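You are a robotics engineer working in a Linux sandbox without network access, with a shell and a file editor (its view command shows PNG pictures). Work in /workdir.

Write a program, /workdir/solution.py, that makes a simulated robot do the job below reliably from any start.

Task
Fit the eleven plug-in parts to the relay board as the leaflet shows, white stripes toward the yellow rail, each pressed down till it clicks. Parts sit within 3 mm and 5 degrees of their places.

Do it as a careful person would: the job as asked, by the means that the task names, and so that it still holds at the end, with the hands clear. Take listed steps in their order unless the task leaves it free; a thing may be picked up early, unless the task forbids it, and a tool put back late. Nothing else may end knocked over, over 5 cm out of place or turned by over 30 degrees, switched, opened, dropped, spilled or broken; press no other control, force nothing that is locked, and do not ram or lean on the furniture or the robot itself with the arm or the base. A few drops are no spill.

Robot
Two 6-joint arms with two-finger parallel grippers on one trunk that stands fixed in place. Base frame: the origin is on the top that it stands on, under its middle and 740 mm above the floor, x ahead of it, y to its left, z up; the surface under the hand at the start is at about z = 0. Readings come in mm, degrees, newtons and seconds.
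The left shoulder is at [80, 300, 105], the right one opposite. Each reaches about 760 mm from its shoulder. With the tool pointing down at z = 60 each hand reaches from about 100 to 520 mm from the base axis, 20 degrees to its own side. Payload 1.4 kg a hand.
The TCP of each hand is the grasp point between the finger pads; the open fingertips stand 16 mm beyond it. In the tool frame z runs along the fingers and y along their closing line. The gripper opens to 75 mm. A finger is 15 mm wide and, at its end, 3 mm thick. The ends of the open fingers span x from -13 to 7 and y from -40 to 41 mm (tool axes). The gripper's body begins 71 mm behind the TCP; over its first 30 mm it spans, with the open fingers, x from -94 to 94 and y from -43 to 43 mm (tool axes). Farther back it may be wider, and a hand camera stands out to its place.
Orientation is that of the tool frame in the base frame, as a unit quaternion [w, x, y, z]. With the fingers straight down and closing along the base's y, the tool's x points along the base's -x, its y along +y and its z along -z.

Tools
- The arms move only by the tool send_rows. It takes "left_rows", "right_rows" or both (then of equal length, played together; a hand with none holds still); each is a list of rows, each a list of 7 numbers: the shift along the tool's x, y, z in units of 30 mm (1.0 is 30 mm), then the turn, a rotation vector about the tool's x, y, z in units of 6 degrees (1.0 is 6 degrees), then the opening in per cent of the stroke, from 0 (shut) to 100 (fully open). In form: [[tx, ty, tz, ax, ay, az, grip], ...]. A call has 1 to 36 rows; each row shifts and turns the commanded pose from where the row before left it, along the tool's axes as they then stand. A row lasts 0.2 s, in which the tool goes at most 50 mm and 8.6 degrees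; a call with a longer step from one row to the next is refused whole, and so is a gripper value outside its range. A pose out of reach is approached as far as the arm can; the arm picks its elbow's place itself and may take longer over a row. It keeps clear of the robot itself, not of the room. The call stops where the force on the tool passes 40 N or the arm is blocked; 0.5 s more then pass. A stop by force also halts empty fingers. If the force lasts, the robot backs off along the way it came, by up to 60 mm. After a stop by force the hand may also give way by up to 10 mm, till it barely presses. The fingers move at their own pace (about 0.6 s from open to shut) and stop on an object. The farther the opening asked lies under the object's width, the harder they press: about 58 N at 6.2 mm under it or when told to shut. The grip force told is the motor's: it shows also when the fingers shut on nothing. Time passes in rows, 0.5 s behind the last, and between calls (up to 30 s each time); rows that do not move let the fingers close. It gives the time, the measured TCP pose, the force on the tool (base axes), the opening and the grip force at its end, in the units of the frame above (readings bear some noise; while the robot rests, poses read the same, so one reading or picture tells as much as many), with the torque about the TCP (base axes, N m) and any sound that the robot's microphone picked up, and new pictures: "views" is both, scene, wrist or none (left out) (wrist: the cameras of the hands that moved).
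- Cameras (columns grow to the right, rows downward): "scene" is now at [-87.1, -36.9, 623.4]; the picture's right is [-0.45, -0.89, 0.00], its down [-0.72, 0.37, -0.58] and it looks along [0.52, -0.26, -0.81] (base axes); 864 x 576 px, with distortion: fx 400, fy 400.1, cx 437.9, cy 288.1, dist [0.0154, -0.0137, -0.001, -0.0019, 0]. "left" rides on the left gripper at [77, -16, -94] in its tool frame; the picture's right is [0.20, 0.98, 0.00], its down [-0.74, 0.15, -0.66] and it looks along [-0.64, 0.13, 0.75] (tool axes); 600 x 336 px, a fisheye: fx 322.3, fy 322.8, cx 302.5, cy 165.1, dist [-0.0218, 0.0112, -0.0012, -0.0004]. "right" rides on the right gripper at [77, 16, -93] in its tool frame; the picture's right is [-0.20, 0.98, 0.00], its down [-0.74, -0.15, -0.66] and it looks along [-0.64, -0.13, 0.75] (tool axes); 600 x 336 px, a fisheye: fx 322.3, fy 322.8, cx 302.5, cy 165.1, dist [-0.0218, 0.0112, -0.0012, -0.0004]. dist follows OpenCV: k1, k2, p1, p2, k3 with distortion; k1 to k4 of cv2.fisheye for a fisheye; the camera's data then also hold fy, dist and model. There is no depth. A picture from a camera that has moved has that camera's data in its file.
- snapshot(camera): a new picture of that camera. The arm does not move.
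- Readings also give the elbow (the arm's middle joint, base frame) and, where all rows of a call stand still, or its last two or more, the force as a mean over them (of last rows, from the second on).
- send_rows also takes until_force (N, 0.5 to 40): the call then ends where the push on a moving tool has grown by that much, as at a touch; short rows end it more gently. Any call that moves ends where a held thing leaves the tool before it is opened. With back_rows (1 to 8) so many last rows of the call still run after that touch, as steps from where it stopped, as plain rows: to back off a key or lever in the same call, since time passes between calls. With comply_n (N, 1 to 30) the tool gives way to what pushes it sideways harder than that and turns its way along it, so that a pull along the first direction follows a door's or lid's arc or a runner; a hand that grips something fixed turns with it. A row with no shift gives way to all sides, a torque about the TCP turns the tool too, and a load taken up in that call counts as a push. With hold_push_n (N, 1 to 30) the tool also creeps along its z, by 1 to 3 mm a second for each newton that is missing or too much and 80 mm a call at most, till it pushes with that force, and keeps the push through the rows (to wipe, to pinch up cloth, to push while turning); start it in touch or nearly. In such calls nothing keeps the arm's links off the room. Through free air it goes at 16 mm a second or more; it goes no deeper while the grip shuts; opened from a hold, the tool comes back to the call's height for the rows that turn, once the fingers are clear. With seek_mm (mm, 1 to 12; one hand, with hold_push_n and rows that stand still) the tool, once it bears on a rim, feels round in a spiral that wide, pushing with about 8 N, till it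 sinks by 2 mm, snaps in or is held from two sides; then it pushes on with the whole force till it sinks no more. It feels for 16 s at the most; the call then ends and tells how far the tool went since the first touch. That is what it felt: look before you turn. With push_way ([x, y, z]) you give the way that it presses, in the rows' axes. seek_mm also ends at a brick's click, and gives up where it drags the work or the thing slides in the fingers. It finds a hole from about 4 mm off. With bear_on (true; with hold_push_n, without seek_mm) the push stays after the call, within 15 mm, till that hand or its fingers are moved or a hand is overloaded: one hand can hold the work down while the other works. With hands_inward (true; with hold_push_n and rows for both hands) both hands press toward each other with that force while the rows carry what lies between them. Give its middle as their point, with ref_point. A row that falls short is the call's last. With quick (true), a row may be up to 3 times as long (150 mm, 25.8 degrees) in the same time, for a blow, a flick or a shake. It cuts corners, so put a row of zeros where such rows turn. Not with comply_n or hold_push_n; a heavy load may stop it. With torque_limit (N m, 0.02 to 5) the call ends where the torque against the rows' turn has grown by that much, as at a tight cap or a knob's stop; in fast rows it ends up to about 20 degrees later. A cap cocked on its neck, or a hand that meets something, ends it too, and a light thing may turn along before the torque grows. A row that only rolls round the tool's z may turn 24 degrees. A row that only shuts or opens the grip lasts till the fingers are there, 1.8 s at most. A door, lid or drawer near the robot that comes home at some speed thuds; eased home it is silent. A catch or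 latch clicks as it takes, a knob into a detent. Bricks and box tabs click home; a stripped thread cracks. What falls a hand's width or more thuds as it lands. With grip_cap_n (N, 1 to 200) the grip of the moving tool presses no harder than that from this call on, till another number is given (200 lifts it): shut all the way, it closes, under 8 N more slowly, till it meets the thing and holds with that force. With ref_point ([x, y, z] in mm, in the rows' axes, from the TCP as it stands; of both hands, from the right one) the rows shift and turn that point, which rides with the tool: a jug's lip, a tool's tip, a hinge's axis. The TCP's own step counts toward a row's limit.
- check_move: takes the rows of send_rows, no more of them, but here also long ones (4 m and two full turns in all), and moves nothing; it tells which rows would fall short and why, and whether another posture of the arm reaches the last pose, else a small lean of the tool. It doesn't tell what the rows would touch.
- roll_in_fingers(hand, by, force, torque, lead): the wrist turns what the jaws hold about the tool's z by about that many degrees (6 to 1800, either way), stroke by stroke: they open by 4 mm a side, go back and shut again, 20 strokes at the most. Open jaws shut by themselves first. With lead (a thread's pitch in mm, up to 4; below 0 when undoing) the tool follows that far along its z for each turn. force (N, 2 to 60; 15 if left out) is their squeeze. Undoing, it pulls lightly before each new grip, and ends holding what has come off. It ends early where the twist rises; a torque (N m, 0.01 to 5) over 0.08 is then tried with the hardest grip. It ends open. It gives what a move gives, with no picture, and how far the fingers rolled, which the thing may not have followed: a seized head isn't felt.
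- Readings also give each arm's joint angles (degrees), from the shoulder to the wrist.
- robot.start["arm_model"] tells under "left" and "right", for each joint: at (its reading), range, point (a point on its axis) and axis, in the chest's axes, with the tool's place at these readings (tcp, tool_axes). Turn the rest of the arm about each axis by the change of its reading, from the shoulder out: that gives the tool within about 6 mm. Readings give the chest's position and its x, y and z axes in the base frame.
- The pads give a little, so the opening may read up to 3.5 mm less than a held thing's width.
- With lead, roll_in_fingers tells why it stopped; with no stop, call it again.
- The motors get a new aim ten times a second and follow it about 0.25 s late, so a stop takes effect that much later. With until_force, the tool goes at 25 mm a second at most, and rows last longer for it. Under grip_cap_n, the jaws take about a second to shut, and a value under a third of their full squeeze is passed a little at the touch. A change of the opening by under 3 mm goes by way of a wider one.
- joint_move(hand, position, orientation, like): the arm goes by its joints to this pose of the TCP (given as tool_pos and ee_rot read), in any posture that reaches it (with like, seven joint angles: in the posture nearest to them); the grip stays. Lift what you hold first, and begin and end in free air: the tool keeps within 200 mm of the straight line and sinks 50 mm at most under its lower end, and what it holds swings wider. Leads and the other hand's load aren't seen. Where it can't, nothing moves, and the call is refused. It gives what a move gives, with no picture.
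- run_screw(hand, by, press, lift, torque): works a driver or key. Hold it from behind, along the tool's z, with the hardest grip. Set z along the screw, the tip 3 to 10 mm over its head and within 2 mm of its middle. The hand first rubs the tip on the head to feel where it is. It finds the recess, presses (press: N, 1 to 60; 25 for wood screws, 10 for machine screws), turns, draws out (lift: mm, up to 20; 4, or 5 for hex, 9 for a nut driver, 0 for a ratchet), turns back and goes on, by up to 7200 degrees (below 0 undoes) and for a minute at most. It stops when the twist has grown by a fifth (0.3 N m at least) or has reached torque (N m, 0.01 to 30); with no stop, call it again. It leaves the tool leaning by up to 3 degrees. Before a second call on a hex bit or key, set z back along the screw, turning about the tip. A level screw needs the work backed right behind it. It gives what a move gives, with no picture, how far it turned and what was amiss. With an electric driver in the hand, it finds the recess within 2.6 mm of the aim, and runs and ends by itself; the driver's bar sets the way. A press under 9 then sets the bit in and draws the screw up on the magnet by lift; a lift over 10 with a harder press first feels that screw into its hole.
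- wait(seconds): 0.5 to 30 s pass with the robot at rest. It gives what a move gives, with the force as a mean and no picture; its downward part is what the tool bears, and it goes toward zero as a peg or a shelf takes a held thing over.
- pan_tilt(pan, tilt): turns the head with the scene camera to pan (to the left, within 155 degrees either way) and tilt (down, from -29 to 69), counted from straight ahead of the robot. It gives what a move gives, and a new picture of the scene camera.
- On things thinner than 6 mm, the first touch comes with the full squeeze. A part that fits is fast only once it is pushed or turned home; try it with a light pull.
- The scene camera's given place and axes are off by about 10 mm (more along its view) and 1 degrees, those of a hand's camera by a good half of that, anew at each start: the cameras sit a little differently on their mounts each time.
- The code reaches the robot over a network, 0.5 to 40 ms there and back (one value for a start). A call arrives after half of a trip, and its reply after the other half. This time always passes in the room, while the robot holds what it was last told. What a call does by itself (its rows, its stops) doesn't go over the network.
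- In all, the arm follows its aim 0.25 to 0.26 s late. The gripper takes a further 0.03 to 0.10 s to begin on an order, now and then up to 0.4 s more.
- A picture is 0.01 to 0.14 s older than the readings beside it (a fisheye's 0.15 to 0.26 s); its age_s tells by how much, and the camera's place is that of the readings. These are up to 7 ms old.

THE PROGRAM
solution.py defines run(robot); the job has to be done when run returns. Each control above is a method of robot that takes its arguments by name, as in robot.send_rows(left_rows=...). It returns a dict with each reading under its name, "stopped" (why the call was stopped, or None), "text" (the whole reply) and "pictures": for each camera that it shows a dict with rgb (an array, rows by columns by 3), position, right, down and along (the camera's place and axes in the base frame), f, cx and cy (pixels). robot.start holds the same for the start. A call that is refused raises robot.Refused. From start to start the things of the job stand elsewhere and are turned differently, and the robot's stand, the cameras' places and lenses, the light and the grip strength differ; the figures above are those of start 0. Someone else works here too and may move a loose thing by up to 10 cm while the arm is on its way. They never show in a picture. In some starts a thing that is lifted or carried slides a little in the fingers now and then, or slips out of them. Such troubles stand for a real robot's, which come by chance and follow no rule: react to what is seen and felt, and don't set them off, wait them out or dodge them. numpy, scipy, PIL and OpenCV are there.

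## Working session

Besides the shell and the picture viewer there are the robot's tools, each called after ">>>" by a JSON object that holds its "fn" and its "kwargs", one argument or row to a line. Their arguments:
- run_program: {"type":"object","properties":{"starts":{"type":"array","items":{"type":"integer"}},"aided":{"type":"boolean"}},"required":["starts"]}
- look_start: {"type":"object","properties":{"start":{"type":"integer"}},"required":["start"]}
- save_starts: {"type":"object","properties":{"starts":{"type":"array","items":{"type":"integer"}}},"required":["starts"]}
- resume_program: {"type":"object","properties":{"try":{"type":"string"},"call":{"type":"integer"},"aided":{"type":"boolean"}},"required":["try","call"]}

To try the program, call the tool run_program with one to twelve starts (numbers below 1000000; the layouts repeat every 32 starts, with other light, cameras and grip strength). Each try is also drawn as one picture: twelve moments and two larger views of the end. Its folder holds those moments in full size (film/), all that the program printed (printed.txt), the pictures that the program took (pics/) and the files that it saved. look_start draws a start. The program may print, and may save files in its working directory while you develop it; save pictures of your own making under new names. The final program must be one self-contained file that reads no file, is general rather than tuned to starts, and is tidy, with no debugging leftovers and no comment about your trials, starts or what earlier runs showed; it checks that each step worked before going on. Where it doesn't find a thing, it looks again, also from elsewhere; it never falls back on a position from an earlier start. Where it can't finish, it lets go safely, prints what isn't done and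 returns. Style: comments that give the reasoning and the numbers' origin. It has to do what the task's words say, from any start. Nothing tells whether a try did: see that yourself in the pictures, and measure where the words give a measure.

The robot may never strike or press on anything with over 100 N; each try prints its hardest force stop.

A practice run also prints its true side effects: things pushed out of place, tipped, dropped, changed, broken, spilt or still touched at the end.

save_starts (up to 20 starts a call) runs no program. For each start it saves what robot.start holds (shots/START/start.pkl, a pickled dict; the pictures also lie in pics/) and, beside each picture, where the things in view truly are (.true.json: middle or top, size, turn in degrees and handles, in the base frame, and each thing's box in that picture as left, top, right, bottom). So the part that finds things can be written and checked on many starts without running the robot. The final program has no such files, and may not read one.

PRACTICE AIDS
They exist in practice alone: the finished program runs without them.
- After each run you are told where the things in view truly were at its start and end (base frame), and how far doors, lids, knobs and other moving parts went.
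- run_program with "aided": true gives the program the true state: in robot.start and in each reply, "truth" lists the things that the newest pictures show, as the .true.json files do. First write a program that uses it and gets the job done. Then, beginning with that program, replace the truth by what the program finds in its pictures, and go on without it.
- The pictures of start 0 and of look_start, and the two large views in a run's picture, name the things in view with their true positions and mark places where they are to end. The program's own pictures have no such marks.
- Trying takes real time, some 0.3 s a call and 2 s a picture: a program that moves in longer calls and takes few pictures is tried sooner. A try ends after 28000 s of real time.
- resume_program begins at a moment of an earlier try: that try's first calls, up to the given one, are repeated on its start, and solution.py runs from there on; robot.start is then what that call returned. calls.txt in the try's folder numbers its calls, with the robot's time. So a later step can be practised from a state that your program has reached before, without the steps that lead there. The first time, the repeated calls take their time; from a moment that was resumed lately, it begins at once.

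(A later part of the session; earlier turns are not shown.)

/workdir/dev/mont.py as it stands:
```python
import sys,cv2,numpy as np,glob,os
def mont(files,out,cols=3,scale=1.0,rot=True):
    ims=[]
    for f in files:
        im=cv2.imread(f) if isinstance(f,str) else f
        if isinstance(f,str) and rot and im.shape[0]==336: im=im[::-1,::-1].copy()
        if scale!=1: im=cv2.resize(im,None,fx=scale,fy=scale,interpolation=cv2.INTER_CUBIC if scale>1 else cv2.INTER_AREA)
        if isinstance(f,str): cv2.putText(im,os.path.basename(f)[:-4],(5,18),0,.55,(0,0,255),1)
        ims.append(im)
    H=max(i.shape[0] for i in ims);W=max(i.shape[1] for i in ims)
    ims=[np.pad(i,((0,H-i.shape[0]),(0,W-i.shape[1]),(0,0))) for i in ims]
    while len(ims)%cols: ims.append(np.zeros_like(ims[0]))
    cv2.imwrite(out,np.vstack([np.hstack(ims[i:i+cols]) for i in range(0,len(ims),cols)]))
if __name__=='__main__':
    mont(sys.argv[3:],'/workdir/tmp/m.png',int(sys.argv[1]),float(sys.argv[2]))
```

```bash
cd /workdir; cat src/64_inventory.py; cat src/60_cell.py
```

```text
# ----------------------------------------------------------------------- keeping track of the parts

class Inventory(Cell):
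    """Finds the loose parts, and keeps what is known of them up to date."""

    def on_bench(self, points):
        """Whether points are in front of the wall, near the board, and within an arm's length."""
        x, y, _ = np.moveaxis(apply(inverse(self.board.pose), points), -1, 0)
        reach = np.min([np.linalg.norm(points - arm.base, axis=-1) for arm in self.arms.values()], 0)
        return (np.abs(x) < 620) & (y > -400) & (y < self.wall - 20) & (reach > 60) & (reach < 830)

    def unhidden(self, picture, point, without=()):
        """Whether a part at this point would show well."""
        if not in_good_view(picture, point, 25 if picture.fisheye else 15):
            return False
        distance, ray = np.linalg.norm(point - picture.eye), unit(point - picture.eye)
        fan = unit(point + 12 * np.vstack([axes_along(ray).T, -axes_along(ray).T]) - picture.eye)
        if (cast(picture.fingers, picture.eye, fan)[1] >= 0).any():
            return False
        line = point - ray * np.arange(20, distance - 100, 15)[:, None]
        arms = [arm for arm in self.arms.values() if arm.hand != picture.camera]
        return (cast(self.bodies(without), picture.eye, ray[None])[0][0] > distance - 15
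                and all(block.distance(line).min(initial=99) > 20
                        for arm in arms for block in arm_blocks(arm, arm.posture)))

    def notice(self, picture, held=(), sure=None):
        """Bring the spots and the parts (but for one that is `sure`) up to date where this
        picture shows the bench."""
        if picture.fisheye:
            for thing in (*self.kitting, self.leaflet):
                self.refit(picture, thing)
        for part in list(self.parts):
            if part is not sure and self.unhidden(picture, part.middle, [part]):
                rings = picture.project(part.middle + np.array([5, 10, 15])[:, None, None] * SIGHT_LINES[::6])
                if loose_likeness(picture.sample(picture.rgb, rings), part.kind.colour).mean() < 0.05:
                    self.parts.remove(part)
        found = [spot for spot in coloured_patches(picture, [*self.bodies(), *held], self.ground)
                 if self.on_bench(spot.middle)]
        # A known part's edge may show beside its model, the more so from far away.
        fringe = 16 if picture.fisheye else 35
        found = [spot for spot in found if not any(
            part.kind.colour == spot.colour and np.linalg.norm(part.middle - spot.middle) < fringe
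            for part in (*self.parts, *self.fitted.values()))]
        self.spots = [old for old in self.spots if not self.unhidden(picture, old.middle) and not any(
            new.colour == old.colour and np.linalg.norm(new.middle - old.middle) < 45 for new in found)]
        for spot in sorted(found, key=lambda spot: -spot.area):
            # A stripe can cut a part's patch in two.
            if not any(other.colour == spot.colour and np.linalg.norm(other.middle - spot.middle) < 26
                       for other in self.spots):
                self.spots.append(spot)

    def refit(self, picture, thing):
        """Set a kitting block or the leaflet right, as far as a hand's picture shows its edges."""
        if thing.block().distance(picture.eye) > 300:
            return
        if thing.shape is KITTING_BLOCK:
            self.seek_block(picture, thing, 110)
        reaches = (20, 14, 10, 6, 3, 2) if thing.doubt > 4 else (8, 5, 3, 2)
        fit = Fit([picture], thing.shape, thing.pose, thing.prior(thing.doubt, 0.3 * thing.doubt, 1, 0.3),
                  reaches, self.bodies([thing]))
        if fit.share > 0.4 and fit.matched > 15:
            thing.pose = pose(about_z(heading_of(fit.pose[:, 0])), fit.pose[:3, 3] * [1, 1, 0])
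            thing.doubt = max(0.5 * thing.doubt, 1.5 if thing.shape is KITTING_BLOCK else 4)

    def seek_block(self, picture, block, reach):
        """Move a kitting block to where the picture clearly suits it better. Gives the score
        there: 1.5 if all of the block shows."""
        place, yaw = block.pose[:2, 3], heading_of(block.pose[:, 0])
        here = lay_template(picture, BLOCK_PATTERN, place - 9, place + 9, [yaw], 3)[0].max()
        frame, score = find_pattern(picture, BLOCK_PATTERN, place, reach, yaw + np.arange(-90, 90, 7.5))
        if score > max(here + (0.1 if block.doubt > 4 else 0.4), 0.55):
            block.pose, block.doubt = frame, 10
        return score

    def look_round(self):
        """Draw the arms back and look over the whole bench with the head. Gives the kitting
        blocks that did not show well."""
        for arm in self.arms.values():
            if not arm.parked:
                self.park(arm)
        pictures = [self.overlook(apply(self.board.pose, (x, -60, 0))) for x in (0, -300, 300)]
        self.find_fixtures(pictures[0])
        unclear = []
        for side, picture in zip((-1, 1), pictures[1:]):
            self.survey.place(picture)
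            beside = self.board.pose @ pose(position=(300 * side, 0, 0))
            known = [block for block in self.kitting if np.linalg.norm(block.middle - beside[:3, 3]) < 300]
            block = known[0] if known else Thing("kitting block", KITTING_BLOCK, beside, doubt=10)
            score = self.seek_block(picture, block, 200)
            if score > 0.4 and not known:
                self.kitting.append(block)
            if 0.4 < score < 1.35 and block.doubt > 4:
                unclear.append(block)
        self.clear_now = np.any([picture.bare for picture in pictures], 0)
        for picture in pictures:
            self.notice(picture)
        return unclear

    def look_down(self, arm, point):
        """Take note of what a hand's camera sees round a point, from as steeply as it can."""
        postures, toward, merit = self.viewpoints(arm, point + 12 * UP, (220, 280), 0.2)
        for choice in np.argsort(-150 * toward[:, 2] - merit)[:5]:
            if self.can_go(arm, postures[choice], STROKE):
                self.go(arm, postures[choice], STROKE)
                picture = self.snap(arm)
                self.notice(picture)
                return picture
        return None

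    def nearest_arm(self, point):
        """The arm that has the board takes all that it reaches nearly as well as the other."""
        return min(self.arms.values(), key=lambda arm: np.linalg.norm(point - arm.base)
                   + (0 if arm is self.fitter else 90))

    def inspect(self, spot, arm=None):
        """Look at a spot from two sides or more, till it is clear what lies there, and how."""
        arm, point = arm or self.nearest_arm(spot.middle), spot.middle
        kinds = [kind for kind in KINDS.values() if kind.colour == spot.colour]
        pictures, tried, best = [], np.empty((0, 3)), None
        for _ in range(6):
            postures, toward, merit = self.viewpoints(arm, point, (150, 185, 230, 280, 340), 0.25)
            if not len(postures):
                break
            novelty = np.linalg.norm(toward[:, None] - tried, axis=2).min(1, initial=2)
            merit += 70 * np.minimum(novelty, 1.1) - 60 * np.abs(toward[:, 2] - (0.75 if pictures else 0.95))
            if best and best.kind.striped and best.stripe < 25:
                merit += 80 * toward @ best.pose[:3, 2]
            order = np.argsort(0.1 * np.abs(postures - arm.posture).max(1) - merit)[:8]
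            choice = next((index for index in order if self.can_go(arm, postures[index], STROKE)), None)
            if choice is None:
                break
            tried = np.vstack([tried, toward[choice]])
            self.go(arm, postures[choice], STROKE)
            picture = self.snap(arm)
            self.notice(picture)
            near = [other.middle for other in self.spots
                    if other.colour == spot.colour and np.linalg.norm(other.middle - point) < 125]
            if near:
                seen_at = min(near, key=lambda middle: np.linalg.norm(middle - point))
                if np.linalg.norm(seen_at - point) > 30:
                    # It is not where it was, so the earlier pictures no longer hold.
                    pictures, tried, best = [], tried[:0], None
                point = point if best else seen_at
            elif len(tried) > 1 and not (best and best.filled > 0.5):
                break
            if not in_good_view(picture, point, 35):
                continue
            pictures = pictures[-2:] + [picture]
            guesses = locate(kinds, pictures, point, self.bodies(), self.ground)
            best = guesses[0] if guesses else None
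            if best and best.filled > 0.5:
                point = best.middle
            if best and len(pictures) > 1 and is_clear(guesses, len(tried)):
                return self.enter(best, pictures)
        self.seen_unclearly = not len(tried) or bool(best and best.filled > 0.5)
        self.forget_spots(spot.colour, point)
        return None

    def forget_spots(self, colour, point):
        self.spots = [spot for spot in self.spots
                      if spot.colour != colour or np.linalg.norm(spot.middle - point) > 28]

    def enter(self, guess, pictures):
        """Take a part into the list. It also serves the survey as a landmark."""
        part = Thing(guess.kind, guess.kind.shape, guess.start if guess.resting else guess.pose, guess.resting, 1.0)
        part.pose = guess.pose
        for picture in pictures:
            fit = Fit([picture], part.shape, part.pose, stiffness(3, 2), (6, 4, 3, 2, 2), self.bodies())
            if fit.share > 0.5:
                self.survey.add(picture, fit, part)
        self.survey.solve(pictures)
        self.parts.append(part)
        self.forget_spots(guess.kind.colour, part.middle)
        self.notice(pictures[-1])
        return part


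def is_clear(guesses, looks):
    """Whether the best guess fits well, shows its stripe, and has no rival. After more looks
    less is asked, as a part in a corner never shows whole."""
    best, patience = guesses[0], 0.06 * max(looks - 2, 0)

    def differs(guess):
        angle = angle_of(inverse(best.pose) @ guess.pose)
        if not best.kind.striped:
            angle = min(angle, angle_of(about_z(180) @ (inverse(best.pose) @ guess.pose)[:3, :3]))
        return guess.kind is not best.kind or angle > 20

    rival = max([guess.merit for guess in guesses if differs(guess)], default=0)
    return (best.filled > 0.72 - patience and best.fit.share > 0.5 - patience
            and rival < (0.94 + patience / 3) * best.merit
            and (best.stripe > 25 or not best.kind.striped or looks > 3))


# ----------------------------------------------------------------------------------- the work place

def attitude(pitch, tilt, spin):
    """Tool axes at heading 0: fingers pitched outward, tilted sideways, and spun about themselves."""
    return about_y(-pitch) @ about_x(tilt) @ np.diag([-1.0, 1, -1]) @ about_z(spin)


ATTITUDES = np.array([attitude(*angles) for angles in itertools.product(
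    range(-30, 76, 15), range(-45, 46, 15), range(-110, 111, 22))])
LEANING = np.array([attitude(pitch, 0, spin) for pitch in (-42, -20, 0, 25, 45) for spin in (-90, 0, 90)])
BENCH_GRID = np.stack(np.meshgrid(np.arange(-100, 950, 10.0), np.arange(-1100, 800, 10.0), 0.0,
                                  indexing="ij"), -1)[:, :, 0]


def arm_blocks(arm, posture):
    tool, joints, _ = arm.chain(posture)
    return ([post(*arm.base[:2], 48, 165), Block(tool, (-94, -62, -100), (5, 62, 16), 3),
             rod(joints[5], apply(tool, (-44, 0, -100)), 42),
             rod(apply(tool, (-20, 0, -125)), apply(tool, palm_spheres(arm.hand)[-1, :3]), 22)]
            + [rod(joints[i], joints[i + 1], 48) for i in (1, 2, 3)])


class Cell:
    """The robot together with what it has seen of its work place."""

    # No part stands higher than this (a relay is 38 mm tall); the hands travel above it.
    PART_HEIGHT = 40.0

    def __init__(self, robot):
        self.robot = robot
        self.arms = {hand: Arm(robot, hand) for hand in BASES}
        self.survey = Survey(self.arms)
        self.tints, self.bare = {}, np.zeros(BENCH_GRID.shape[:2], bool)
        self.board = self.leaflet = self.wall = None
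        self.clear_now, self.seen_unclearly, self.calibrated = self.bare, False, set()
        self.kitting, self.spots, self.parts, self.fitted = [], [], [], {}

    @property
    def fitter(self):
        """The arm that is nearer to the board."""
        return min(self.arms.values(), key=lambda arm: np.linalg.norm(self.board.middle - arm.base))

    # ---- pictures

    def develop(self, data, arm=None):
        """A camera's data as a picture with a calibrated pose and balanced colours."""
        picture = Picture(data, arm)
        self.survey.place(picture)
        if self.tints.get(picture.camera) is None:
            # The strip between the arms' bases is bench; the scene camera then shows the rest.
            x, y = BENCH_GRID[..., 0], BENCH_GRID[..., 1]
            bench = self.bare if arm else (x > 85) & (x < 330) & (np.abs(y) < 260)
            self.tints[picture.camera] = picture.bench_tint(BENCH_GRID[bench])
        tint = self.tints[picture.camera]
        picture.balance(log_chroma(BENCH_COLOUR) if tint is None else tint)
        if not arm:
            pixels = picture.project(BENCH_GRID)
            picture.bare = picture.shows(pixels) & (likeness(picture.sample(picture.rgb, pixels), "bench") > 0.5)
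            self.bare |= picture.bare
        return picture

    def snap(self, arm):
        """A picture of a hand's camera. Each sight of the board improves the calibration."""
        arm.come_to_rest()
        picture = self.develop(self.robot.snapshot(camera=arm.hand)["pictures"][arm.hand], arm)
        corners = apply(self.board.pose, BOARD.corners)
        in_view = picture.shows(picture.project(corners)) & ((corners - picture.eye) @ picture.pose[:3, 2] > 0)
        if arm in self.calibrated and not arm.load and in_view.mean() > 0.25:
            fit = Fit([picture], BOARD, self.board.pose, stiffness(5, 1), (10, 7, 4, 2, 2), self.bodies([self.board]))
            if fit.share > 0.5 and fit.matched > 120:
                self.survey.add(picture, fit, self.board)
                self.survey.solve([picture], wary=True)
        return picture

    def overlook(self, point):
        """A picture of the scene camera, turned toward a point on the bench."""
        tilt = np.degrees(np.arctan2(620, np.hypot(*point[:2]) + 85))
        reply = self.robot.pan_tilt(pan=float(heading_of(point)), tilt=float(min(tilt, 68)))
        return self.develop(reply["pictures"]["scene"])

    # ---- obstacles

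    def obstacles(self, arm, without=(), alone=False):
        """Blocks for all that stands on the bench, the wall, and the rest of the robot. `alone`
        takes the other arm to be drawn back by then."""
        board, leaflet, doubt = self.board.pose, self.leaflet.pose, self.leaflet.doubt
        neck = twisted(np.eye(4), self.survey.stands["scene"], np.zeros(3))
        blocks = [post(*neck[:2, 3], 56, 60), post(*neck[:2, 3], 32, 130),
                  rod(*apply(neck, [(0, 0, 96), (-178, 0, 600)]), 26),
                  *(Block(pose(each.stand[:3, :3], each.base), (-38, -102, -50), (38, 102, 20))
                    for each in self.arms.values()),
                  Block(board, (-1500, self.wall, -100), (1500, self.wall + 500, 1500), 12),
                  Block(leaflet @ CARD, (-210, 0, 0), (210, 12, 296), doubt),
                  Block(leaflet, (-210 - doubt, -96.5, -50), (210 + doubt, 96.5 + doubt, 3)),
                  Block(leaflet, (-100, 0, 0), (100, 96.5, 200), doubt)]
        sideways = np.array([1, 1, 0]) * self.board.doubt
        blocks += [Block(board, low - sideways, high + sideways) for low, high in BOARD_LIMITS]
        blocks += [thing.block() for thing in (*self.kitting, *self.parts, *self.fitted.values(), *self.spots)
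                   if thing not in without]
        for other in self.arms.values():
            if other is not arm:
                blocks += arm_blocks(other, PARKED[other.hand] if alone else other.posture)
        return blocks

    def bodies(self, without=()):
        return [thing.body for thing in (self.board, self.leaflet, *self.kitting, *self.parts, *self.fitted.values())
                if thing not in without]

    def ground(self, points):
        """Height of the flat surface under each point: bench, kitting block, plate or PCB."""
        heights = np.zeros(np.shape(points)[:-1])
        slabs = [(self.board.pose, (147, 90), 4), (self.board.pose, (125, 88), PCB_TOP)]
        for frame, half, top in slabs + [(block.pose, (85, 70), 12) for block in self.kitting]:
            local = np.abs((points[..., :2] - frame[:2, 3]) @ frame[:2, :2])
            heights = np.where((local[..., 0] < half[0]) & (local[..., 1] < half[1]), top, heights)
        return heights

    def room(self, arm, without=(), travel=False, alone=False):
        return Room(arm, self.obstacles(arm, without, alone) + [flat_top(self.PART_HEIGHT if travel else 0)])

    def bare_places(self):
        """Free places on the bench where the hands can stand in the most attitudes: one for
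        each arm, and two for both."""
        inner = cv2.erode(self.bare.astype(np.uint8), np.ones((7, 7))) > 0
        points = BENCH_GRID[::3, ::3][inner[::3, ::3]]
        blocks = self.obstacles(None, alone=True)
        free = gaps(blocks, points[:, None] + UP, np.zeros(1), 90).min(1)
        points, free = points[free > 40], free[free > 40]
        scopes = []
        for arm in self.arms.values():
            headings = np.array([about_z(heading_of(point - arm.base)) for point in points])
            tools = np.tile(np.eye(4), (len(points), len(LEANING), 1, 1))
            tools[..., :3, :3] = headings[:, None] @ LEANING
            tools[..., :3, 3] = points[:, None] + 14 * UP - 8 * tools[..., :3, 2]
            costs = hold_costs(self.room(arm, alone=True), tools, 30.0, 5)
            scopes.append((1 / costs).sum(1) * (1 + free / 90))
        places = []
        for scope in (*scopes, *[np.minimum(*scopes) + 0.1 * np.sqrt(np.prod(scopes, 0))] * 2):
            scope = scope * np.all([np.linalg.norm(points - place, axis=1) > 80 for place in places] + [scope > 0], 0)
            if scope.any():
                places.append(points[scope.argmax()])
        return places

    # ---- moving

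    def way_to(self, arm, posture, opening=None, alone=False):
        wide = arm.load.width if arm.load else max(arm.opening if opening is None else opening, arm.width)
        if arm.spare(posture) < 0 or own_gaps(arm, posture[None], wide)[0] < 0:
            return None
        room = self.room(arm, travel=True, alone=alone)
        return room.route(arm.posture, posture, wide, arm.load and arm.load.spheres)

    def can_go(self, arm, posture, opening=None):
        return self.way_to(arm, posture, opening, alone=True) is not None

    def other(self, arm):
        return next(other for other in self.arms.values() if other is not arm)

    def go(self, arm, posture, opening=None):
        """Swing to a posture by a free way, after the other arm has made room."""
        if not self.other(arm).parked:
            self.park(self.other(arm))
        arm.parked = False
        for _ in range(3):
            way = self.way_to(arm, posture, opening)
            if way is None:
                raise Setback("no free way")
            arrived = arm.swing(way, opening=opening, rest=1)
            self.check_grip(arm)
            if arrived:
                return
            if arm.reply["stopped"]:
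                break
        raise Setback(f"the {arm.hand} arm did not arrive: {arm.reply['stopped']}")

    def check_grip(self, arm):
        """If the part has left the fingers, it is sought under them."""
        load = arm.load
        if load and (arm.width < min(4, load.width - 5) or "left the" in (arm.reply["stopped"] or "")):
            arm.load = None
            self.spots.append(Spot(load.kind.colour, arm.tool[:3, 3] * [1, 1, 0] + 12 * UP, 500))
            raise Setback(f"the {load.kind.name} has slipped out")

    def park(self, arm):
        way = self.room(arm, travel=True).route(arm.posture, PARKED[arm.hand], STROKE)
        if way is None or not arm.swing(way, opening=STROKE):
            raise Setback(f"the {arm.hand} arm cannot be drawn back")
        arm.parked = True

    def viewpoints(self, arm, point, distances, above=0.2):
        """Free postures in which the camera sees a point `above` (radians) the picture's middle,
        clear of the open fingers. Gives them with the unit vectors from the point to the camera,
        and with a merit for a near and open view."""
        mount = self.survey.mount(arm.hand)
        sight = mount[:3, :3] @ [0, -np.sin(above), np.cos(above)]
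        axes = about_z(heading_of(point - arm.base)) @ ATTITUDES
        tools = np.tile(np.eye(4), (len(distances), len(axes), 1, 1))
        tools[..., :3, :3] = axes
        for row, distance in zip(tools, distances):
            row[:, :3, 3] = point - axes @ (mount[:3, 3] + distance * sight)
        tools = tools.reshape(-1, 4, 4)
        postures, toward = arm.postures_for(tools), -tools[:, :3, :3] @ sight
        ranges = np.repeat(distances, len(axes))
        keep = np.flatnonzero((arm.spare(postures) > 7) & (toward[:, 2] > 0.3))
        # Close to the point the line of sight may graze things; it is less open then.
        blocks = [block for block in self.obstacles(arm, alone=True) if block.distance(point) > 2]
        lines = point + toward[keep, None] * np.linspace(20, 130, 12)[:, None]
        openness = gaps(blocks, lines, np.zeros(12), 15).min(1)
        free = (openness > 0) & (self.room(arm, travel=True, alone=True).clearance(postures[keep], STROKE) > 10)
        free &= own_gaps(arm, postures[keep], STROKE) > 16
        keep = keep[free]
        return postures[keep], toward[keep], 4 * openness[free] - 0.4 * ranges[keep]

    # ---- calibration

    def find_fixtures(self, picture):
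        """Board, leaflet and wall from a scene picture, as far as they show."""
        # A whole board scores 1.6 to 1.9 and a whole leaflet 1.4 to 1.8.
        if self.board is None:
            frame, score = find_pattern(picture, BOARD_PATTERN, np.array([350.0, -100]), 400,
                                        np.arange(-180, 180, 7.5))
            if score < 1.0:
                return
            self.board = Thing("board", BOARD, frame, doubt=15)
        fit = Fit([picture], BOARD, self.board.pose, stiffness(25, 2), (5, 4, 3, 2, 2))
        if fit.share > 0.4:
            self.survey.add(picture, fit, self.board)
            self.survey.solve([picture])
        yaws = heading_of(self.board.pose[:, 0]) + np.arange(-30, 31, 5)
        frame, score = find_pattern(picture, LEAFLET_PATTERN, apply(self.board.pose, (0, 270, 0)), 250, yaws)
        if score > 1.0:
            self.leaflet = Thing("leaflet", LEAFLET, frame, doubt=self.board.doubt + 8)
        if self.leaflet:
            # Where the wall's foot is hidden, take it to be right behind the leaflet.
            behind = apply(inverse(self.board.pose) @ self.leaflet.pose, (0, 96.5, 0))[1]
            self.wall = wall_distance(picture, self.board.pose) or self.wall or behind

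    def sight_fingers(self, picture):
        """The fingers' outline tells how the camera sits on its mount. True if it was found."""
        fit = fit_fingers(picture)
        if fit.share > 0.4:
            self.survey.add(picture, fit)
            self.survey.solve([picture])
        return fit.share > 0.4

    def sight_board(self, picture):
        """Fit the board in a hand's picture and add that to the survey; None if it fails."""
        others = self.bodies([self.board])
        prior = stiffness(20, 4)
        fit = Fit([picture], BOARD, self.board.pose, prior, (6, 4, 2, 2), others)
        if fit.share < 0.55:
            yaws = heading_of(self.board.pose[:, 0]) + np.arange(-12, 13, 4)
            frame, _ = find_pattern(picture, BOARD_PATTERN, self.board.pose[:3, 3], 70, yaws)
            again = Fit([picture], BOARD, frame, prior, (16, 12, 9, 6, 4, 3, 2, 2), others)
            fit = max(fit, again, key=lambda f: f.matched)
        if fit.share < 0.45 or fit.matched < 60:
            return None
        self.survey.add(picture, fit, self.board)
        self.survey.solve([picture])
        return fit

    def make_ready(self, arm):
        if arm not in self.calibrated:
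            self.calibrate(arm, 7 if arm is self.fitter else 5)
            self.calibrated.add(arm)

    def calibrate(self, arm, count):
        """Look at the board in postures that differ as much as they can."""
        postures, toward, merit = self.viewpoints(arm, apply(self.board.pose, (0, 0, PCB_TOP + 10)), (220, 290), 0.1)
        merit = 100 * toward[:, 2] + merit / 2
        used, seen = np.empty((0, 6)), 0
        while seen < count and len(used) < min(count + 4, len(postures)):
            novelty = np.linalg.norm((postures[:, None] - used) * [2, 1, 1, 1, 1, 0.5], axis=2)
            posture = postures[np.argmax(merit + novelty.min(1, initial=200) * (seen > 0)
                                         - 1000 * (novelty < 15).any(1))]
            used = np.vstack([used, posture])
            if not self.can_go(arm, posture, STROKE):
                continue
            self.go(arm, posture, STROKE)
            picture = self.snap(arm)
            if len(used) <= 2:
                self.sight_fingers(picture)
            seen += self.sight_board(picture) is not None
        if seen < 2:
            raise Setback(f"the {arm.hand} hand's camera cannot make out the board")
        return seen
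```

```bash
cd /workdir; cat src/82_job.py
```

```text
# ------------------------------------------------------------------------------------------ the job

# The steps of force, in N, with which a part is pressed. Terminal blocks click at 3 to 7 N,
# the others at 7 to 22 N; the robot stops at 40.
PRESSES = (7, 12, 17, 22, 27)


class Job(Hands):
    """Fits the parts one by one, in the leaflet's order."""

    def __init__(self, robot):
        super().__init__(robot)
        # Grasps that were tried to no avail, by kind: the arm, and the tool's pose.
        self.failures = collections.defaultdict(list)
        self.fetched, self.dragged, self.jammed = (collections.Counter() for _ in range(3))
        self.false_spots = []

    def first_look(self):
        """Use the pictures of the start, while the arms still stand as they show them."""
        pictures = self.robot.start["pictures"]
        scene = self.develop(pictures["scene"])
        for hand, arm in self.arms.items():
            self.sight_fingers(self.develop(pictures[hand], arm))
        self.find_fixtures(scene)

    def prepare(self):
        """Find the fixtures, calibrate the arm that has the board, and spot the parts."""
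        for heading in (0, -35, 35, -70, 70):
            if not self.leaflet:
                self.find_fixtures(self.overlook(400 * about_z(heading)[:, 0]))
        if not self.leaflet:
            raise Setback("the board or the leaflet is not to be seen")
        self.look_round()
        self.make_ready(self.fitter)
        self.board.doubt = 1.0
        for block in self.look_round():
            self.look_down(self.fitter, block.middle)

    # ---- finding

    def known(self, kind):
        """A part of this kind whose pose is known, after looking at the spots of its colour."""
        def remoteness(thing):
            seen_before = sum(np.linalg.norm(thing.middle - point) < 40 for point in self.false_spots)
            return np.linalg.norm(thing.middle - self.board.middle) + 1000 * seen_before

        for _ in range(8):
            parts = [part for part in self.parts if part.kind is kind]
            spots = [spot for spot in self.spots if spot.colour == kind.colour]
            if parts or not spots:
                break
            self.examine(min(spots, key=remoteness))
        return min(parts, key=remoteness, default=None)

    def examine(self, spot):
        """Inspect a spot with the nearer arm, and with the other if that leaves it unclear."""
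        for arm in sorted(self.arms.values(), key=lambda arm: arm is not self.nearest_arm(spot.middle)):
            if np.linalg.norm(spot.middle - arm.base) < 800:
                self.make_ready(arm)
                part = self.inspect(spot, arm)
                if part:
                    return part
                if not self.seen_unclearly:
                    break
        self.false_spots.append(spot.middle)
        self.forget_spots(spot.colour, spot.middle)
        return None

    def find(self, kind):
        """A part of this kind, or None. If none is known, look round with the head, and then with
        the hands at all that the head cannot see to be bare bench."""
        part = self.known(kind)
        if not part:
            self.look_round()
            part = self.known(kind)
        hidden = BENCH_GRID[self.on_bench(BENCH_GRID) & ~self.clear_now]
        while not part and len(hidden) > 12:
            crowd = [len(near) for near in KDTree(hidden).query_ball_point(hidden, 90)]
            point = hidden[np.argmax(crowd)]
            arm = self.nearest_arm(point)
            self.make_ready(arm)
            picture = self.look_down(arm, point)
            distances = np.linalg.norm(hidden - point, axis=1)
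            looked_at = distances < 60
            for index in np.flatnonzero(distances < 130) if picture else ():
                looked_at[index] |= self.unhidden(picture, hidden[index] + 12 * UP)
            hidden, part = hidden[~looked_at], self.known(kind)
        return part

    # ---- bringing a part to its socket

    def seats(self, name, kind):
        seat = self.board.pose @ seat_of(name, kind)[0]
        return np.array([seat] if kind.striped else [seat, seat @ pose(about_z(180))])

    def shunned(self, arm, kind, tools):
        """A cost for grasps that are like ones that have failed."""
        costs = np.zeros(len(tools))
        for hand, tool in self.failures[kind]:
            turned = np.abs(tools[:, :3, :3] - tool[:3, :3]).sum((1, 2))
            near = np.linalg.norm(tools[:, :3, 3] - tool[:3, 3], axis=1) < 50
            costs += (hand is arm) * near * 4 * np.exp(-turned / 1.5)
        return costs

    def advance(self, name, part):
        """One step with a part: into its socket, or to where that is easier."""
        kind = part.kind
        for spot in [spot for spot in self.spots if np.linalg.norm(spot.middle - part.middle) < 75]:
            if spot in self.spots:
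                self.examine(spot)
        if part not in self.parts:
            return
        plan = Plan(self, kind, self.seats(name, kind), [part])
        tools = part.pose @ plan.grasps.frames
        holds = {arm: self.holds_for(arm, part, plan.grasps) for arm in self.arms.values()}
        picks = plan.picks(part, lambda arm: self.shunned(arm, kind, tools) + holds[arm][1] + (arm is not self.fitter))
        for _, arm, index in picks[:25]:
            if self.can_reach(arm, plan.rooms[arm], tools[index], plan.grasps.widths[index] + 6):
                self.failures[kind].append((arm, tools[index]))
                hold = holds[arm][0][index]
                with self.holding_down(self.other(arm), hold):
                    self.pick(arm, part, plan.grasps.frames[index], plan.grasps.widths[index], stuck=hold is not None)
                return self.deliver(arm, name, plan, plan.grasps.seating[index])
        hindrance = self.in_the_way(plan, part)
        if isinstance(hindrance, Spot):
            return self.examine(hindrance)
        return self.shift_roughly(hindrance or part)

    def in_the_way(self, plan, part):
        """The loose thing, if any, that keeps the hand from the seat however it holds the part."""
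        others = sorted((thing for thing in (*self.parts, *self.spots) if thing is not part),
                        key=lambda thing: np.linalg.norm(thing.middle - plan.seats[0, :3, 3]))
        for count in range(min(len(others), 5) + 1):
            freer = Plan(self, plan.kind, plan.seats, [part, *others[:count]]) if count else plan
            if (freer.stops[1] < np.inf).any():
                return others[count - 1] if count else None
        return None

    def can_reach(self, arm, room, tool, opening):
        hover = way_out(room, tool, opening)
        if hover is not None and self.can_go(arm, arm.postures_for(hover), opening):
            self.make_ready(arm)
            return True
        return False

    def shift_roughly(self, part):
        """Fetch or drag a part that no proper grasp can take where it lies, or that is in the way."""
        kind, options = part.kind, []
        rooms = {arm: self.room(arm, [part], alone=True) for arm in self.arms.values()}
        for arm, room in rooms.items():
            options += [(cost, arm, tool, width, None) for cost, tool, width in rough_grasps(room, part)]
            for rank, shift in enumerate(drag_shifts(room, part)[:12:3]):
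                # A drag only makes ready for a grasp, and each further one promises less.
                extra = 5 + (rank + self.dragged[kind]) / 2
                options += [(cost + extra, arm, tool, 0.0, shift) for cost, tool in drag_touches(room, part, shift)]
        options.sort(key=lambda option: option[0] + self.shunned(option[1], kind, option[2][None])[0])
        for _, arm, tool, width, shift in options[:150]:
            if self.can_reach(arm, rooms[arm], tool, width and width + 3):
                self.failures[kind].append((arm, tool))
                if shift is not None:
                    self.dragged[kind] += 1
                    return self.drag(arm, part, tool, shift)
                self.pick(arm, part, inverse(part.pose) @ tool, width, rough=True)
                # If fetching it once has not helped, it lies on a side that no grasp can undo.
                self.fetched[kind] += 1
                return self.put_aside(arm, topple=self.fetched[kind] % 2 == 0)
        self.lose(part)
        raise Setback(f"no way to get at the {kind.name}")

    def deliver(self, arm, name, plan, may_seat):
        load = arm.load
        self.look_at_load(arm)
        for is_seat, frame in plan.destinations(arm, load, may_seat):
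            tool = frame @ inverse(load.in_tool)
            hover = shifted(tool, 32 * UP) if is_seat else way_out(plan.rooms[arm], tool, load.width, load)
            if hover is not None and self.can_go(arm, arm.postures_for(hover)):
                if not is_seat:
                    return self.set_down(arm, frame)
                return self.insert(arm, name, inverse(self.board.pose) @ frame)
        raise Setback(f"the {load.kind.name} cannot go anywhere as it is held")

    # ---- plugging in

    def aim(self, arm, seat):
        """The tool's pose when the load is home, from one picture of both load and socket."""
        picture = self.look_at_load(arm)
        others = [*self.bodies([self.board]), arm.load.body(picture.tool)]
        fit = Fit([picture], BOARD, self.board.pose, stiffness(2.5, 0.8), (8, 5, 3, 2, 2), others,
                  pivot=apply(self.board.pose, seat[:3, 3]))
        target = (fit.pose if fit.share > 0.3 else self.board.pose) @ seat @ inverse(arm.load.in_tool)
        if hold_costs(self.room(arm), shifted(target, 2 * UP)[None], arm.load.width, 0.5)[0] == np.inf:
            raise Setback(f"the {arm.load.kind.name} cannot be seated as it now sits")
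        return target

    def insert(self, arm, name, seat):
        """Plug the load into its socket till it clicks."""
        load = arm.load
        for attempt in range(3):
            # A green part that has slid in the fingers does not show that over the green board.
            if attempt and load.kind.colour == "green":
                self.show_load(arm)
            if not attempt or load.kind.colour == "green":
                self.go(arm, arm.postures_for(shifted(self.board.pose @ seat @ inverse(load.in_tool), 32 * UP)))
                arm.slide(shifted(self.aim(arm, seat), 19 * UP), rest=1)
            target = self.aim(arm, seat)
            arm.slide(shifted(target, 16 * UP), rest=1)
            arm.settle(shifted(target, 13 * UP), 1.0)
            arm.slide(shifted(target, 9 * UP), 2, rest=1)
            if self.push_home(arm, target):
                break
            arm.slide(shifted(target, 20 * UP), 6, rest=1)
            arm.settle(shifted(target, 20 * UP), 6)
        else:
            self.jammed[name] += 1
            self.leave(arm)
            raise Setback(f"the {load.kind.name} does not go into {name}")
        part = self.let_go(arm, self.board.pose @ seat)
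        if not arm.has_clicked:
            self.press_on(arm, part)
        if not arm.has_clicked:
            raise Setback(f"the {load.kind.name} does not click in {name}")
        self.parts.remove(part)
        self.fitted[name] = part
        self.confirm(name, arm, [self.snap(arm)])

    def push_home(self, arm, target):
        """Let the pins feel for their slots, then press harder and harder. True at the click, or
        if the part has slid all the way in at a light push and does not click."""
        def clicked():
            return "snap" in arm.sounds and (arm.tool - target)[2, 3] < 8

        pins, arm.sounds = arm.load.in_tool[:3, 3], ""
        start = shifted(target, 7 * UP)
        arm.bear([start], [-3 * UP], pins, rest=2)
        for sideways in (1.6, 2.4, 3.2):
            # Against the friction of pins and joints, 2.4 N move the part about 3 mm.
            angles = np.radians(np.arange(30, 361, 30))
            circle = np.c_[sideways * np.cos(angles), sideways * np.sin(angles), np.full(12, -3)]
            arm.bear([start] * 13, [*circle, -3 * UP], pins)
            self.check_grip(arm)
            here, heights = arm.tool, [(arm.tool - target)[2, 3]]
            # What sinks past the seat without a click is beside the socket.
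            if heights[0] < -2.5 and "snap" not in arm.sounds:
                break
            for force in PRESSES:
                if "snap" in arm.sounds:
                    break
                # A press that the robot cuts short may have turned the part in the fingers.
                if not arm.bear([shifted(here, (1 - heights[0]) * UP)], [-force * UP], pins):
                    return clicked()
                heights.append((arm.tool - target)[2, 3])
                # Pins that stand on the socket's floor are not forced.
                if force >= 12 and heights[-1] > max(heights[-2] - 1, 5):
                    break
            if clicked() or len(heights) > 3 and heights[1] < 1:
                return True
        return False

    def let_go(self, arm, frame):
        """Leave the load in its socket. A terminal block's catch holds only a few newtons, so the
        fingers open while they still bear on it."""
        load, here = arm.load, arm.tool
        arm.bear([here], [-3 * UP], load.in_tool[:3, 3])
        arm.load, arm.opening = None, load.width + 7
        arm.bear([here], [-1 * UP], load.in_tool[:3, 3])
        self.leave(arm)
        self.parts.append(Thing(load.kind, load.kind.shape, frame, doubt=0.5))
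        return self.parts[-1]

    def press_on(self, arm, part):
        """Held two degrees askew, a part does not catch, or springs out again. Let go, it levels
        itself in its socket, and the shut fingertips can press it home."""
        top = apply(part.pose, (0, 1.5, part.shape.high[2]))
        axes = about_z(heading_of(top - arm.base)) @ ATTITUDES
        tools = np.array([pose(rotation, top - touch) for rotation, touch in zip(axes, first_touch(axes))])
        costs = hold_costs(self.room(arm, [part]), tools, 0.0, 0) + push_costs(arm, tools, part.pose[None])
        tool = tools[np.argmin(costs + np.abs(arm.postures_for(tools) - arm.posture).max(1) / 200)]
        self.go(arm, arm.postures_for(shifted(tool, 25 * UP)), 0)
        arm.slide(shifted(tool, 7 * UP), 10, rest=1)
        arm.settle(shifted(tool, 5 * UP), 1.0)
        for force in (3, *PRESSES):
            if not arm.has_clicked and arm.tool[2, 3] > tool[2, 3] - 8:
                arm.bear([tool], [-force * UP], apply(inverse(tool), top))
        arm.slide(shifted(tool, 35 * UP), 14, rest=1)
        arm.send([], opening=STROKE, rest=1)

    # ---- checking

    def shows_seated(self, part, pictures):
        """Whether the pictures show a part in its seat, and its stripe on the right side."""
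        bodies = self.bodies([part])
        crops = [Crop(picture, part.middle, part.kind.colour, bodies) for picture in pictures]
        right, wrong = (Guess(part.kind, part.pose @ pose(about_z(angle)), False, crops, bodies, stiffness(1.5, 0.7))
                        for angle in (0, 180))
        return (right.agreement > 1.0 and is_seated(right.pose, part)
                and (not part.kind.striped or right.merit > 0.97 * wrong.merit))

    def confirm(self, name, arm, pictures):
        """Make sure of a part that has clicked. If in doubt, it is inspected like a loose one; it
        counts as loose if it is then found elsewhere, or is gone."""
        part = self.fitted[name]
        if pictures and self.shows_seated(part, pictures):
            return
        del self.fitted[name]
        try:
            found = self.inspect(Spot(part.kind.colour, part.middle, 500), arm)
        except Setback:
            found, self.seen_unclearly = None, True
        # A green part is hard to make out on the green board, so there the click is believed.
        unsure = not found and (self.seen_unclearly or part.kind.colour == "green")
        if not (unsure or found and is_seated(found.pose, part)):
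            raise Setback(f"the {part.kind.name} is not seated in {name}")
        self.parts = [other for other in self.parts if other is not found]
        self.forget_spots(part.kind.colour, part.middle)
        self.fitted[name] = part

    def review(self):
        """Look the whole board over from above."""
        arm = self.fitter
        pictures = [self.look_down(arm, apply(self.board.pose, (x, 0, PCB_TOP))) for x in (-60, 60)]
        for name in list(self.fitted):
            with self.trying(name):
                self.confirm(name, arm, [picture for picture in pictures if picture])

    # ---- the whole

    @property
    def troubles(self):
        """A picture that shows nothing of use can leave a fit without data: a setback too."""
        return Setback, self.robot.Refused, ValueError, IndexError, cv2.error

    @contextlib.contextmanager
    def trying(self, what):
        """After a setback the hands are made free, and the job goes on."""
        try:
            yield
        except self.troubles as trouble:
            print(f"setback at {what}: {trouble}")
            self.free_hands()

    def free_hands(self):
        """Draw the hands out from between things and set down what they hold: on a bare place,
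        or as a last resort straight below, so that nothing is ever dropped."""
        for arm, last_resort in itertools.product(self.arms.values(), (False, False, False, True)):
            try:
                self.check_grip(arm)
                spheres = arm.load and arm.load.spheres
                if not arm.parked and self.room(arm, travel=True).gaps(arm.posture[None], arm.width, spheres).min() < 0:
                    self.leave(arm)
                if arm.load and last_resort:
                    height = apply(arm.tool, spheres[:, :3])[:, 2].min()
                    self.lose(self.lower_and_release(arm, shifted(arm.tool, -height * UP)))
                elif arm.load:
                    self.put_aside(arm)
            except self.troubles as trouble:
                print(f"setback at freeing the {arm.hand} hand: {trouble}")

    def fit(self, name, kind):
        """A part may have to be dragged, fetched, turned and handed over before it can go in. One
        that has jammed in four different holds is not pressed any more."""
        for _ in range(10):
            if self.jammed[name] >= 4:
                break
            with self.trying(name):
                part = self.find(kind)
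                if not part:
                    print(f"no {kind.name} is to be found")
                    break
                self.advance(name, part)
            if name in self.fitted:
                del self.failures[kind], self.fetched[kind], self.dragged[kind]
                break

    def fit_all(self, step):
        """What fails is tried again after the rest of its step, which may have been in the way."""
        for name in 2 * list(step):
            if name not in self.fitted:
                self.fit(name, KINDS[step[name]])

    def assemble(self):
        with self.trying("the first look"):
            self.first_look()
        for _ in range(3):
            with self.trying("getting ready"):
                self.prepare()
                break
        else:
            return
        for step in STEPS:
            self.fit_all(step)
        with self.trying("the last look"):
            self.review()
        self.fit_all(PARTS)

    def work(self):
        try:
            self.assemble()
            for arm in 2 * list(self.arms.values()):
                with self.trying("drawing back"):
                    if self.leaflet and not arm.parked:
                        self.park(arm)
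        except Stuck as stuck:
            print(stuck)
            with contextlib.suppress(Stuck):
                self.free_hands()
        left = [f"{name} ({kind})" for name, kind in PARTS.items() if name not in self.fitted]
        print("not fitted: " + ", ".join(left) if left else "all eleven parts are fitted")


def is_seated(frame, part):
    """The task's limits: 3 mm and 5 degrees. A fuse fits either way round."""
    miss = inverse(part.pose) @ frame
    angle = min(angle_of(about_z(spin) @ miss[:3, :3]) for spin in ((0,) if part.kind.striped else (0, 180)))
    return np.linalg.norm(apply(miss, part.shape.middle) - part.shape.middle) < 3 and angle < 5


def run(robot):
    Job(robot).work()
```

```bash
cd /workdir; cat dev/dv.py; cat dev/see.py; cat dev/lg.sh; ls runs/043_start96/p | grep -i state; tail -40 runs/043_start96/log.txt | cut -c1-220; grep -n pan_tilt runs/043_start96/calls.txt | cut -c1-150
```

```text
import os,sys,pickle,json,glob,time
os.environ['OMP_NUM_THREADS']='1';os.environ['OPENBLAS_NUM_THREADS']='1'
sys.path.insert(0,'/workdir/dev');os.chdir('/workdir')
from lib import *
import lib
from mont import mont
np.set_printoptions(precision=2,suppress=True,linewidth=200)
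def shot(s): return pickle.load(open(f'/workdir/shots/{s}/start.pkl','rb'))
def truth(s):
    seen={}
    for c in ['scene','right','left']:
        for th in json.load(open(f'/workdir/shots/{s}/pics/000_{c}.true.json'))['things']: seen.setdefault((th['name'],tuple(th['centre'])),th)
    return list(seen.values())
def show(P,pts=(),sc=2,crop=None,gamma=.8):
    im=P.rgb;o=np.zeros(2)
    if crop is not None:
        c,r=crop;o=np.round(c).astype(int)-r
        im=np.pad(im,((2*r,2*r),(2*r,2*r),(0,0)))[max(0,o[1]+2*r):max(0,o[1]+4*r),max(0,o[0]+2*r):max(0,o[0]+4*r)]
        if im.shape[:2]!=(2*r,2*r): im=np.zeros((2*r,2*r,3),np.float32)
    im=cv2.resize(im[:,:,::-1],None,fx=sc,fy=sc,interpolation=cv2.INTER_CUBIC)
    im=np.clip((np.maximum(im,0)/255.)**gamma*255,0,255).astype(np.uint8)
    for uv,col in zip(pts,[(0,0,255),(255,0,255),(0,255,255),(255,255,0)]*9):
        for u in np.reshape(uv,(-1,2))-o:
            if np.abs(u).max()<5000:cv2.circle(im,(int((u[0]+.5)*sc*16-8),int((u[1]+.5)*sc*16-8)),12,col,-1,cv2.LINE_AA,4)
    return im
def outline(P,S,T,others=()):
    e=Edges(P,S,T,others);return P.project(apply(T,e.local))
def label(im,t,y=14): 
    cv2.putText(im,str(t),(3,y),0,.45,(0,0,0),3);cv2.putText(im,str(t),(3,y),0,.45,(255,255,255),1);return im
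def rec(run): return pickle.load(open(f'/workdir/runs/{run}/rec.pkl','rb'))
def pic(d,tints=None):
    P=Picture.__new__(Picture);P.__dict__.update(d);P.fingers=[];P.weighed=False
    if P.camera!='scene':P.finger_shape=finger_shape(round(P.width,1));P.fingers=[(P.finger_shape,P.tool)]
    if tints:P.balance(tints[P.camera])
    return P
class Stub:
    def __init__(s,start):s.start=start;s.truth=None
def cell_of(D):
    c=Cell(Stub(D['start']))
    for h in c.arms:c.arms[h].errors=D['errors'][h].copy()
    c.survey.mounts={k:v.copy() for k,v in D['mounts'].items()};c.tints=D['tints']
    c.board=Thing('board',BOARD,D['board'],doubt=2);c.leaflet=Thing('l',LEAFLET,D['leaflet'],doubt=5);c.wall=D['wall']
    return c
RUNS8=[f'008_start{s}' for s in(1,2,6,18,21,31)]
def part_views(runs=RUNS8):
    out=[]
    for run in runs:
        D=rec(run)
        for i,p in enumerate(D['pics']):
            if isinstance(p['tag'],tuple):
                P=pic(p,D['tints']);P.run=run;P.i=i;P.t=p['tag'][1];P.c=np.array(P.t['centre']);out.append(P)
    return out
NAME={'plug-in buzzer':'buzzer','three-way terminal block':'3-way terminal block','four-way terminal block':'4-way terminal block','six-way terminal block':'6-way terminal block'}
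def kind_of(t):return KINDS[NAME.get(t['name'],t['name'])]
def kinds_like(k):return [q for q in KINDS.values() if q.colour==k.colour]
def wire(P,k,T):
    S=k.shape;pts=apply(T,S.edge_points);d=np.linalg.norm(pts-P.eye,axis=1)
    return P.project(pts[cast([(S,T)],P.eye,unit(pts-P.eye))[0]>d-.5])
def stream(path):
    f=open(path,'rb')
    while True:
        try:yield pickle.load(f)
        except EOFError:return
def calls(run):return {c[0]:c[1:] for c in stream(f'/workdir/runs/{run}/calls.pkl')}
def notes(run):return list(stream(f'/workdir/runs/{run}/notes.pkl'))
def P_(run,no):
    d=pickle.load(open(f'/workdir/runs/{run}/p/{no}.pkl','rb'));P=pic(d);P.balance(d['tint'] if d['tint'] is not None else log_chroma(BENCH_COLOUR));return P
def shapeof(n):return {'kitting block':KITTING_BLOCK,'leaflet':LEAFLET,'board':BOARD}.get(n) or KINDS[n].shape
def load_state(path):
    class U(pickle.Unpickler):
        def persistent_load(s,i):return None if i[0]=='robot' else getattr(lib,i[1]) if i[0]=='g' else KINDS[i[1]] if i[0]=='kind' else KINDS[i[1]].shape
        def find_class(s,m,n):return ValueError if n=='Refused' else getattr(lib,n) if hasattr(lib,n) and not m.startswith(('numpy','collections','builtins')) else super().find_class(m,n)
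    return U(open('/workdir/runs/'+path.replace('_','_start',1),'rb')).load()
FAM=[(335,-300,-90),(335,-200,-90),(449.1,-187.4,-45),(378.3,-187.4,-45),(378.3,-116.7,-45),(378.3,-258.1,-45)]
def placed(k,c,yaw,way=0,level=0):
    R=about_z(yaw)@k.lying[way];return pose(R,np.r_[c[:2],level]-[*(R@k.shape.middle)[:2],(k.shape.hull@R[2]).min()])
def synth(s):
    "a cell built from the truth of a layout (nominal calibration); lying parts get a guessed side"
    c=Job(Stub(shot(s)));T=truth(s)
    ks=[t for t in T if t['name']=='kitting block'];c.kitting=[Thing('kitting block',KITTING_BLOCK,pose(about_z(t['yaw']),(*t['centre'][:2],0)),doubt=1.5) for t in ks]
    f=BOARDS[s];c.board=Thing('board',BOARD,pose(about_z(f[2]),(*f[:2],0)),doubt=1)
    L=[t for t in T if t['name']=='leaflet']
    lf=pose(about_z(L[0]['yaw']),(*L[0]['centre'][:2],0)) if L else c.board.pose@pose(position=(0,300,0))
    c.leaflet=Thing('leaflet',LEAFLET,lf,doubt=5);c.wall=apply(inverse(c.board.pose)@lf,(0,96.5,0))[1]+30
    for t in T:
        if t['name'] in('kitting block','leaflet') or 'board' in t['name']:continue
        k=kind_of(t);way=0 if t['tilt']<20 else 5 if t['tilt']>160 else min(range(1,5),key=lambda w:abs(apply(placed(k,np.zeros(3),0,w),k.shape.middle)[2]-t['centre'][2]))
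        c.parts.append(Thing(k,k.shape,placed(k,np.array(t['centre']),t['yaw'],way),True,1))
    for a in c.arms.values():a.read=PARKED[a.hand].copy();a.parked=True
    x,y=BENCH_GRID[...,0],BENCH_GRID[...,1];c.bare=c.on_bench(BENCH_GRID)&(x>60)
    return c
def board_of(s):
    p=Job(Stub(shot(s)));p.first_look();return min(FAM,key=lambda f:np.linalg.norm(p.board.pose[:2,3]-f[:2]))
if os.path.exists('/workdir/dev/boards.pkl'):BOARDS=pickle.load(open('/workdir/dev/boards.pkl','rb'))
def wrapped(a):return (a+180)%360-180
# see.py run:no[,no..] ... -> tmp/m.png : pictures with the known things' outlines (as of the time of the picture) and noted fits
import sys;sys.path.insert(0,'/workdir/dev')
from dv import *
ims=[];sc=float(os.environ.get('SC',0.85))
for a in sys.argv[1:]:
    run,nos=a.split(':');run=run.replace('_','_start')
    N=notes(run) if os.path.exists(f'runs/{run}/notes.pkl') else []
    for no in nos.split(','):
      for no in (range(int(no.split('-')[0]),int(no.split('-')[-1])+1)):
        P=P_(run,no);things=[(shapeof(n),T) for n,T in P.things]+[(BOARD,P.board)]*(P.board is not None)
        pts=np.vstack([outline(P,S,T)[::2] for S,T in things]+[np.zeros((0,2))]);extra=[np.zeros((0,2))]
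        for n,p,tool,what,kn,T in N:
            if n==no:P.pose=p;extra.append(outline(P,BOARD if what=='board' else KINDS[kn].shape,T))
        s=sc*(1 if P.fisheye else 600/864)
        im=show(P,[pts,np.vstack(extra)] if not os.environ.get('RAW') else [],s)[:int(336*sc*1.0) if P.fisheye else None]
        im=cv2.resize(im,(int(600*sc),int(336*sc)));ims.append(label(im,f'{run} {no} {P.camera} {P.by[-2 if P.by[-1] in ("snap","overlook") else -1]} c{P.call}'))
n=int(os.environ.get('N',3))
while len(ims)%n:ims.append(ims[0]*0)
cv2.imwrite('tmp/m.png',np.vstack([np.hstack(ims[i:i+n]) for i in range(0,len(ims),n)]))
#!/bin/bash
# brief log of a run: only what is out of the ordinary
for r in "$@"; do echo "#### $r"; grep -v "^  load.*True\|^  seated.*True\|^  recheck\|^  approach\|^look round\|^  set down\|^  File\|^    \|^$" /workdir/runs/$r/log.txt | awk '/^inspect/{ if ($0 ~ /None/) print; next} /^  picked/{ if ($0 ~ /rough/) print "  rough",$2,$3; else printf "%s","p"substr($3,1,1)" "; next} /^  push/{ if ($0 ~ /False/) print substr($0,1,110); next} /^== /{printf "\n%s c%s t%s ",$2,$4,$8; next} /^calib/{print substr($0,1,60);next} /^  dragged/{print substr($0,1,44);next} {print substr($0,1,170)}' | grep -v "^$"; done
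  recheck 97 [-0.1 -2.7  1.   0.2  0.1  0.2] 0.07/0.21/52 3-way terminal block [ 345.2 -442.2   14.5] yaw -148 tilt 0
  picked 439 right  width 14.3 of 15.0 [-0.  -1.  15.4] [ 0.  0. -1.]
  load 98 True [-0.2 -0.6 -1.1 -0.4  0.3 -0.1] 0.79/0.66/339 0.77/0.68/344
  load 99 True [ 0.5  0.  -0.6 -0.1  1.   0.2] 1.00/0.55/190 1.00/0.56/193
  load 100 True [ 0.4  0.1 -0.5  0.1  0.2  0. ] 1.00/0.62/194 1.00/0.65/200
  push 454 3-way terminal block True 3:3.0 o3:2.0 7:-2.3! end [ 1.2 -0.9 -2.3 -0.1  0.2 -0.3] F [-0.7  0.6  4.9] z [ 0. -0. -1.]
  seated 101 3-way terminal block True 1.00/0.80/205 -0.54/0.13/-51
== X2 call 460 pic 101 t 798 cpu 160
inspect 103 green [ 335.  -734.1   12. ] -> 6-way terminal block [ 330.4 -723.2   13.4] yaw -167 tilt 0
  recheck 104 [-0.2 -0.6 -0.1 -0.2 -0.1  0.3] 0.28/0.19/206 6-way terminal block [ 330.2 -723.8   13.3] yaw -167 tilt 0
  picked 475 right  width 14.1 of 14.2 [-3.   0.  10.2] [-0.2  0.  -1. ]
  load 105 True [-0.5  0.2 -0.2 -0.1 -0.4 -0. ] 0.71/0.52/380 0.60/0.14/269
  load 106 True [ 0.3 -0.  -0.2  0.2  0.1 -0. ] 0.57/0.42/65 0.85/0.14/88
  load 107 True [ 0.1  0.  -0.1  0.2  0.1 -0. ] 0.56/0.40/64 1.00/0.13/124
  push 491 6-way terminal block True 3:5.9 o3:3.0 7:-1.4! end [-0.8 -1.1 -1.4 -1.1  0.4 -0.1] F [ 0.5 -1.1  6.6] z [ 0.   0.2 -1. ]
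  seated 108 6-way terminal block True 1.00/0.54/243 0.26/0.23/32
== X3 call 497 pic 108 t 856 cpu 170
look round 111 1 0
PRINT no 4-way terminal block is to be found
== X3 call 614 pic 146 t 1126 cpu 205
look round 149 1 0
PRINT no 4-way terminal block is to be found
  seated 186 buzzer True 0.78/0.75/681 0.06/0.26/95
  seated 186 processor module True 0.72/0.60/988 0.44/0.26/565
  seated 186 red fuse True 0.77/0.56/292 0.77/0.57/292
  seated 186 yellow fuse True 0.87/0.65/349 0.87/0.65/349
  seated 186 blue relay True 0.79/0.72/890 0.33/0.45/410
  seated 186 orange relay True 0.96/0.71/1063 0.51/0.38/562
  seated 186 orange relay True 0.91/0.79/782 0.63/0.59/551
  seated 186 blue relay True 0.86/0.85/696 0.48/0.66/427
  seated 186 3-way terminal block True 1.00/0.66/143 -0.30/0.36/-14
  seated 186 6-way terminal block True 1.00/0.68/196 0.32/0.36/29
== X3 call 738 pic 186 t 1403 cpu 241
look round 189 1 0
PRINT no 4-way terminal block is to be found
== X3 call 850 pic 223 t 1667 cpu 282
look round 226 1 0
PRINT no 4-way terminal block is to be found
PRINT not fitted: X3 (4-way terminal block)
== end cpu 325
3:3 10.8 s pan_tilt
4:4 12.4 s pan_tilt
5:5 14.2 s pan_tilt
30:30 74.7 s pan_tilt
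31:31 76.2 s pan_tilt
32:32 78.0 s pan_tilt
318:318 578.6 s pan_tilt
319:319 580.2 s pan_tilt
320:320 582.0 s pan_tilt
499:499 862.1 s pan_tilt
500:500 863.7 s pan_tilt
501:501 865.5 s pan_tilt
616:616 1135.1 s pan_tilt
617:617 1136.7 s pan_tilt
618:618 1138.5 s pan_tilt
740:740 1412.4 s pan_tilt
741:741 1413.9 s pan_tilt
742:742 1415.7 s pan_tilt
852:852 1675.0 s pan_tilt
853:853 1676.6 s pan_tilt
854:854 1678.4 s pan_tilt
```

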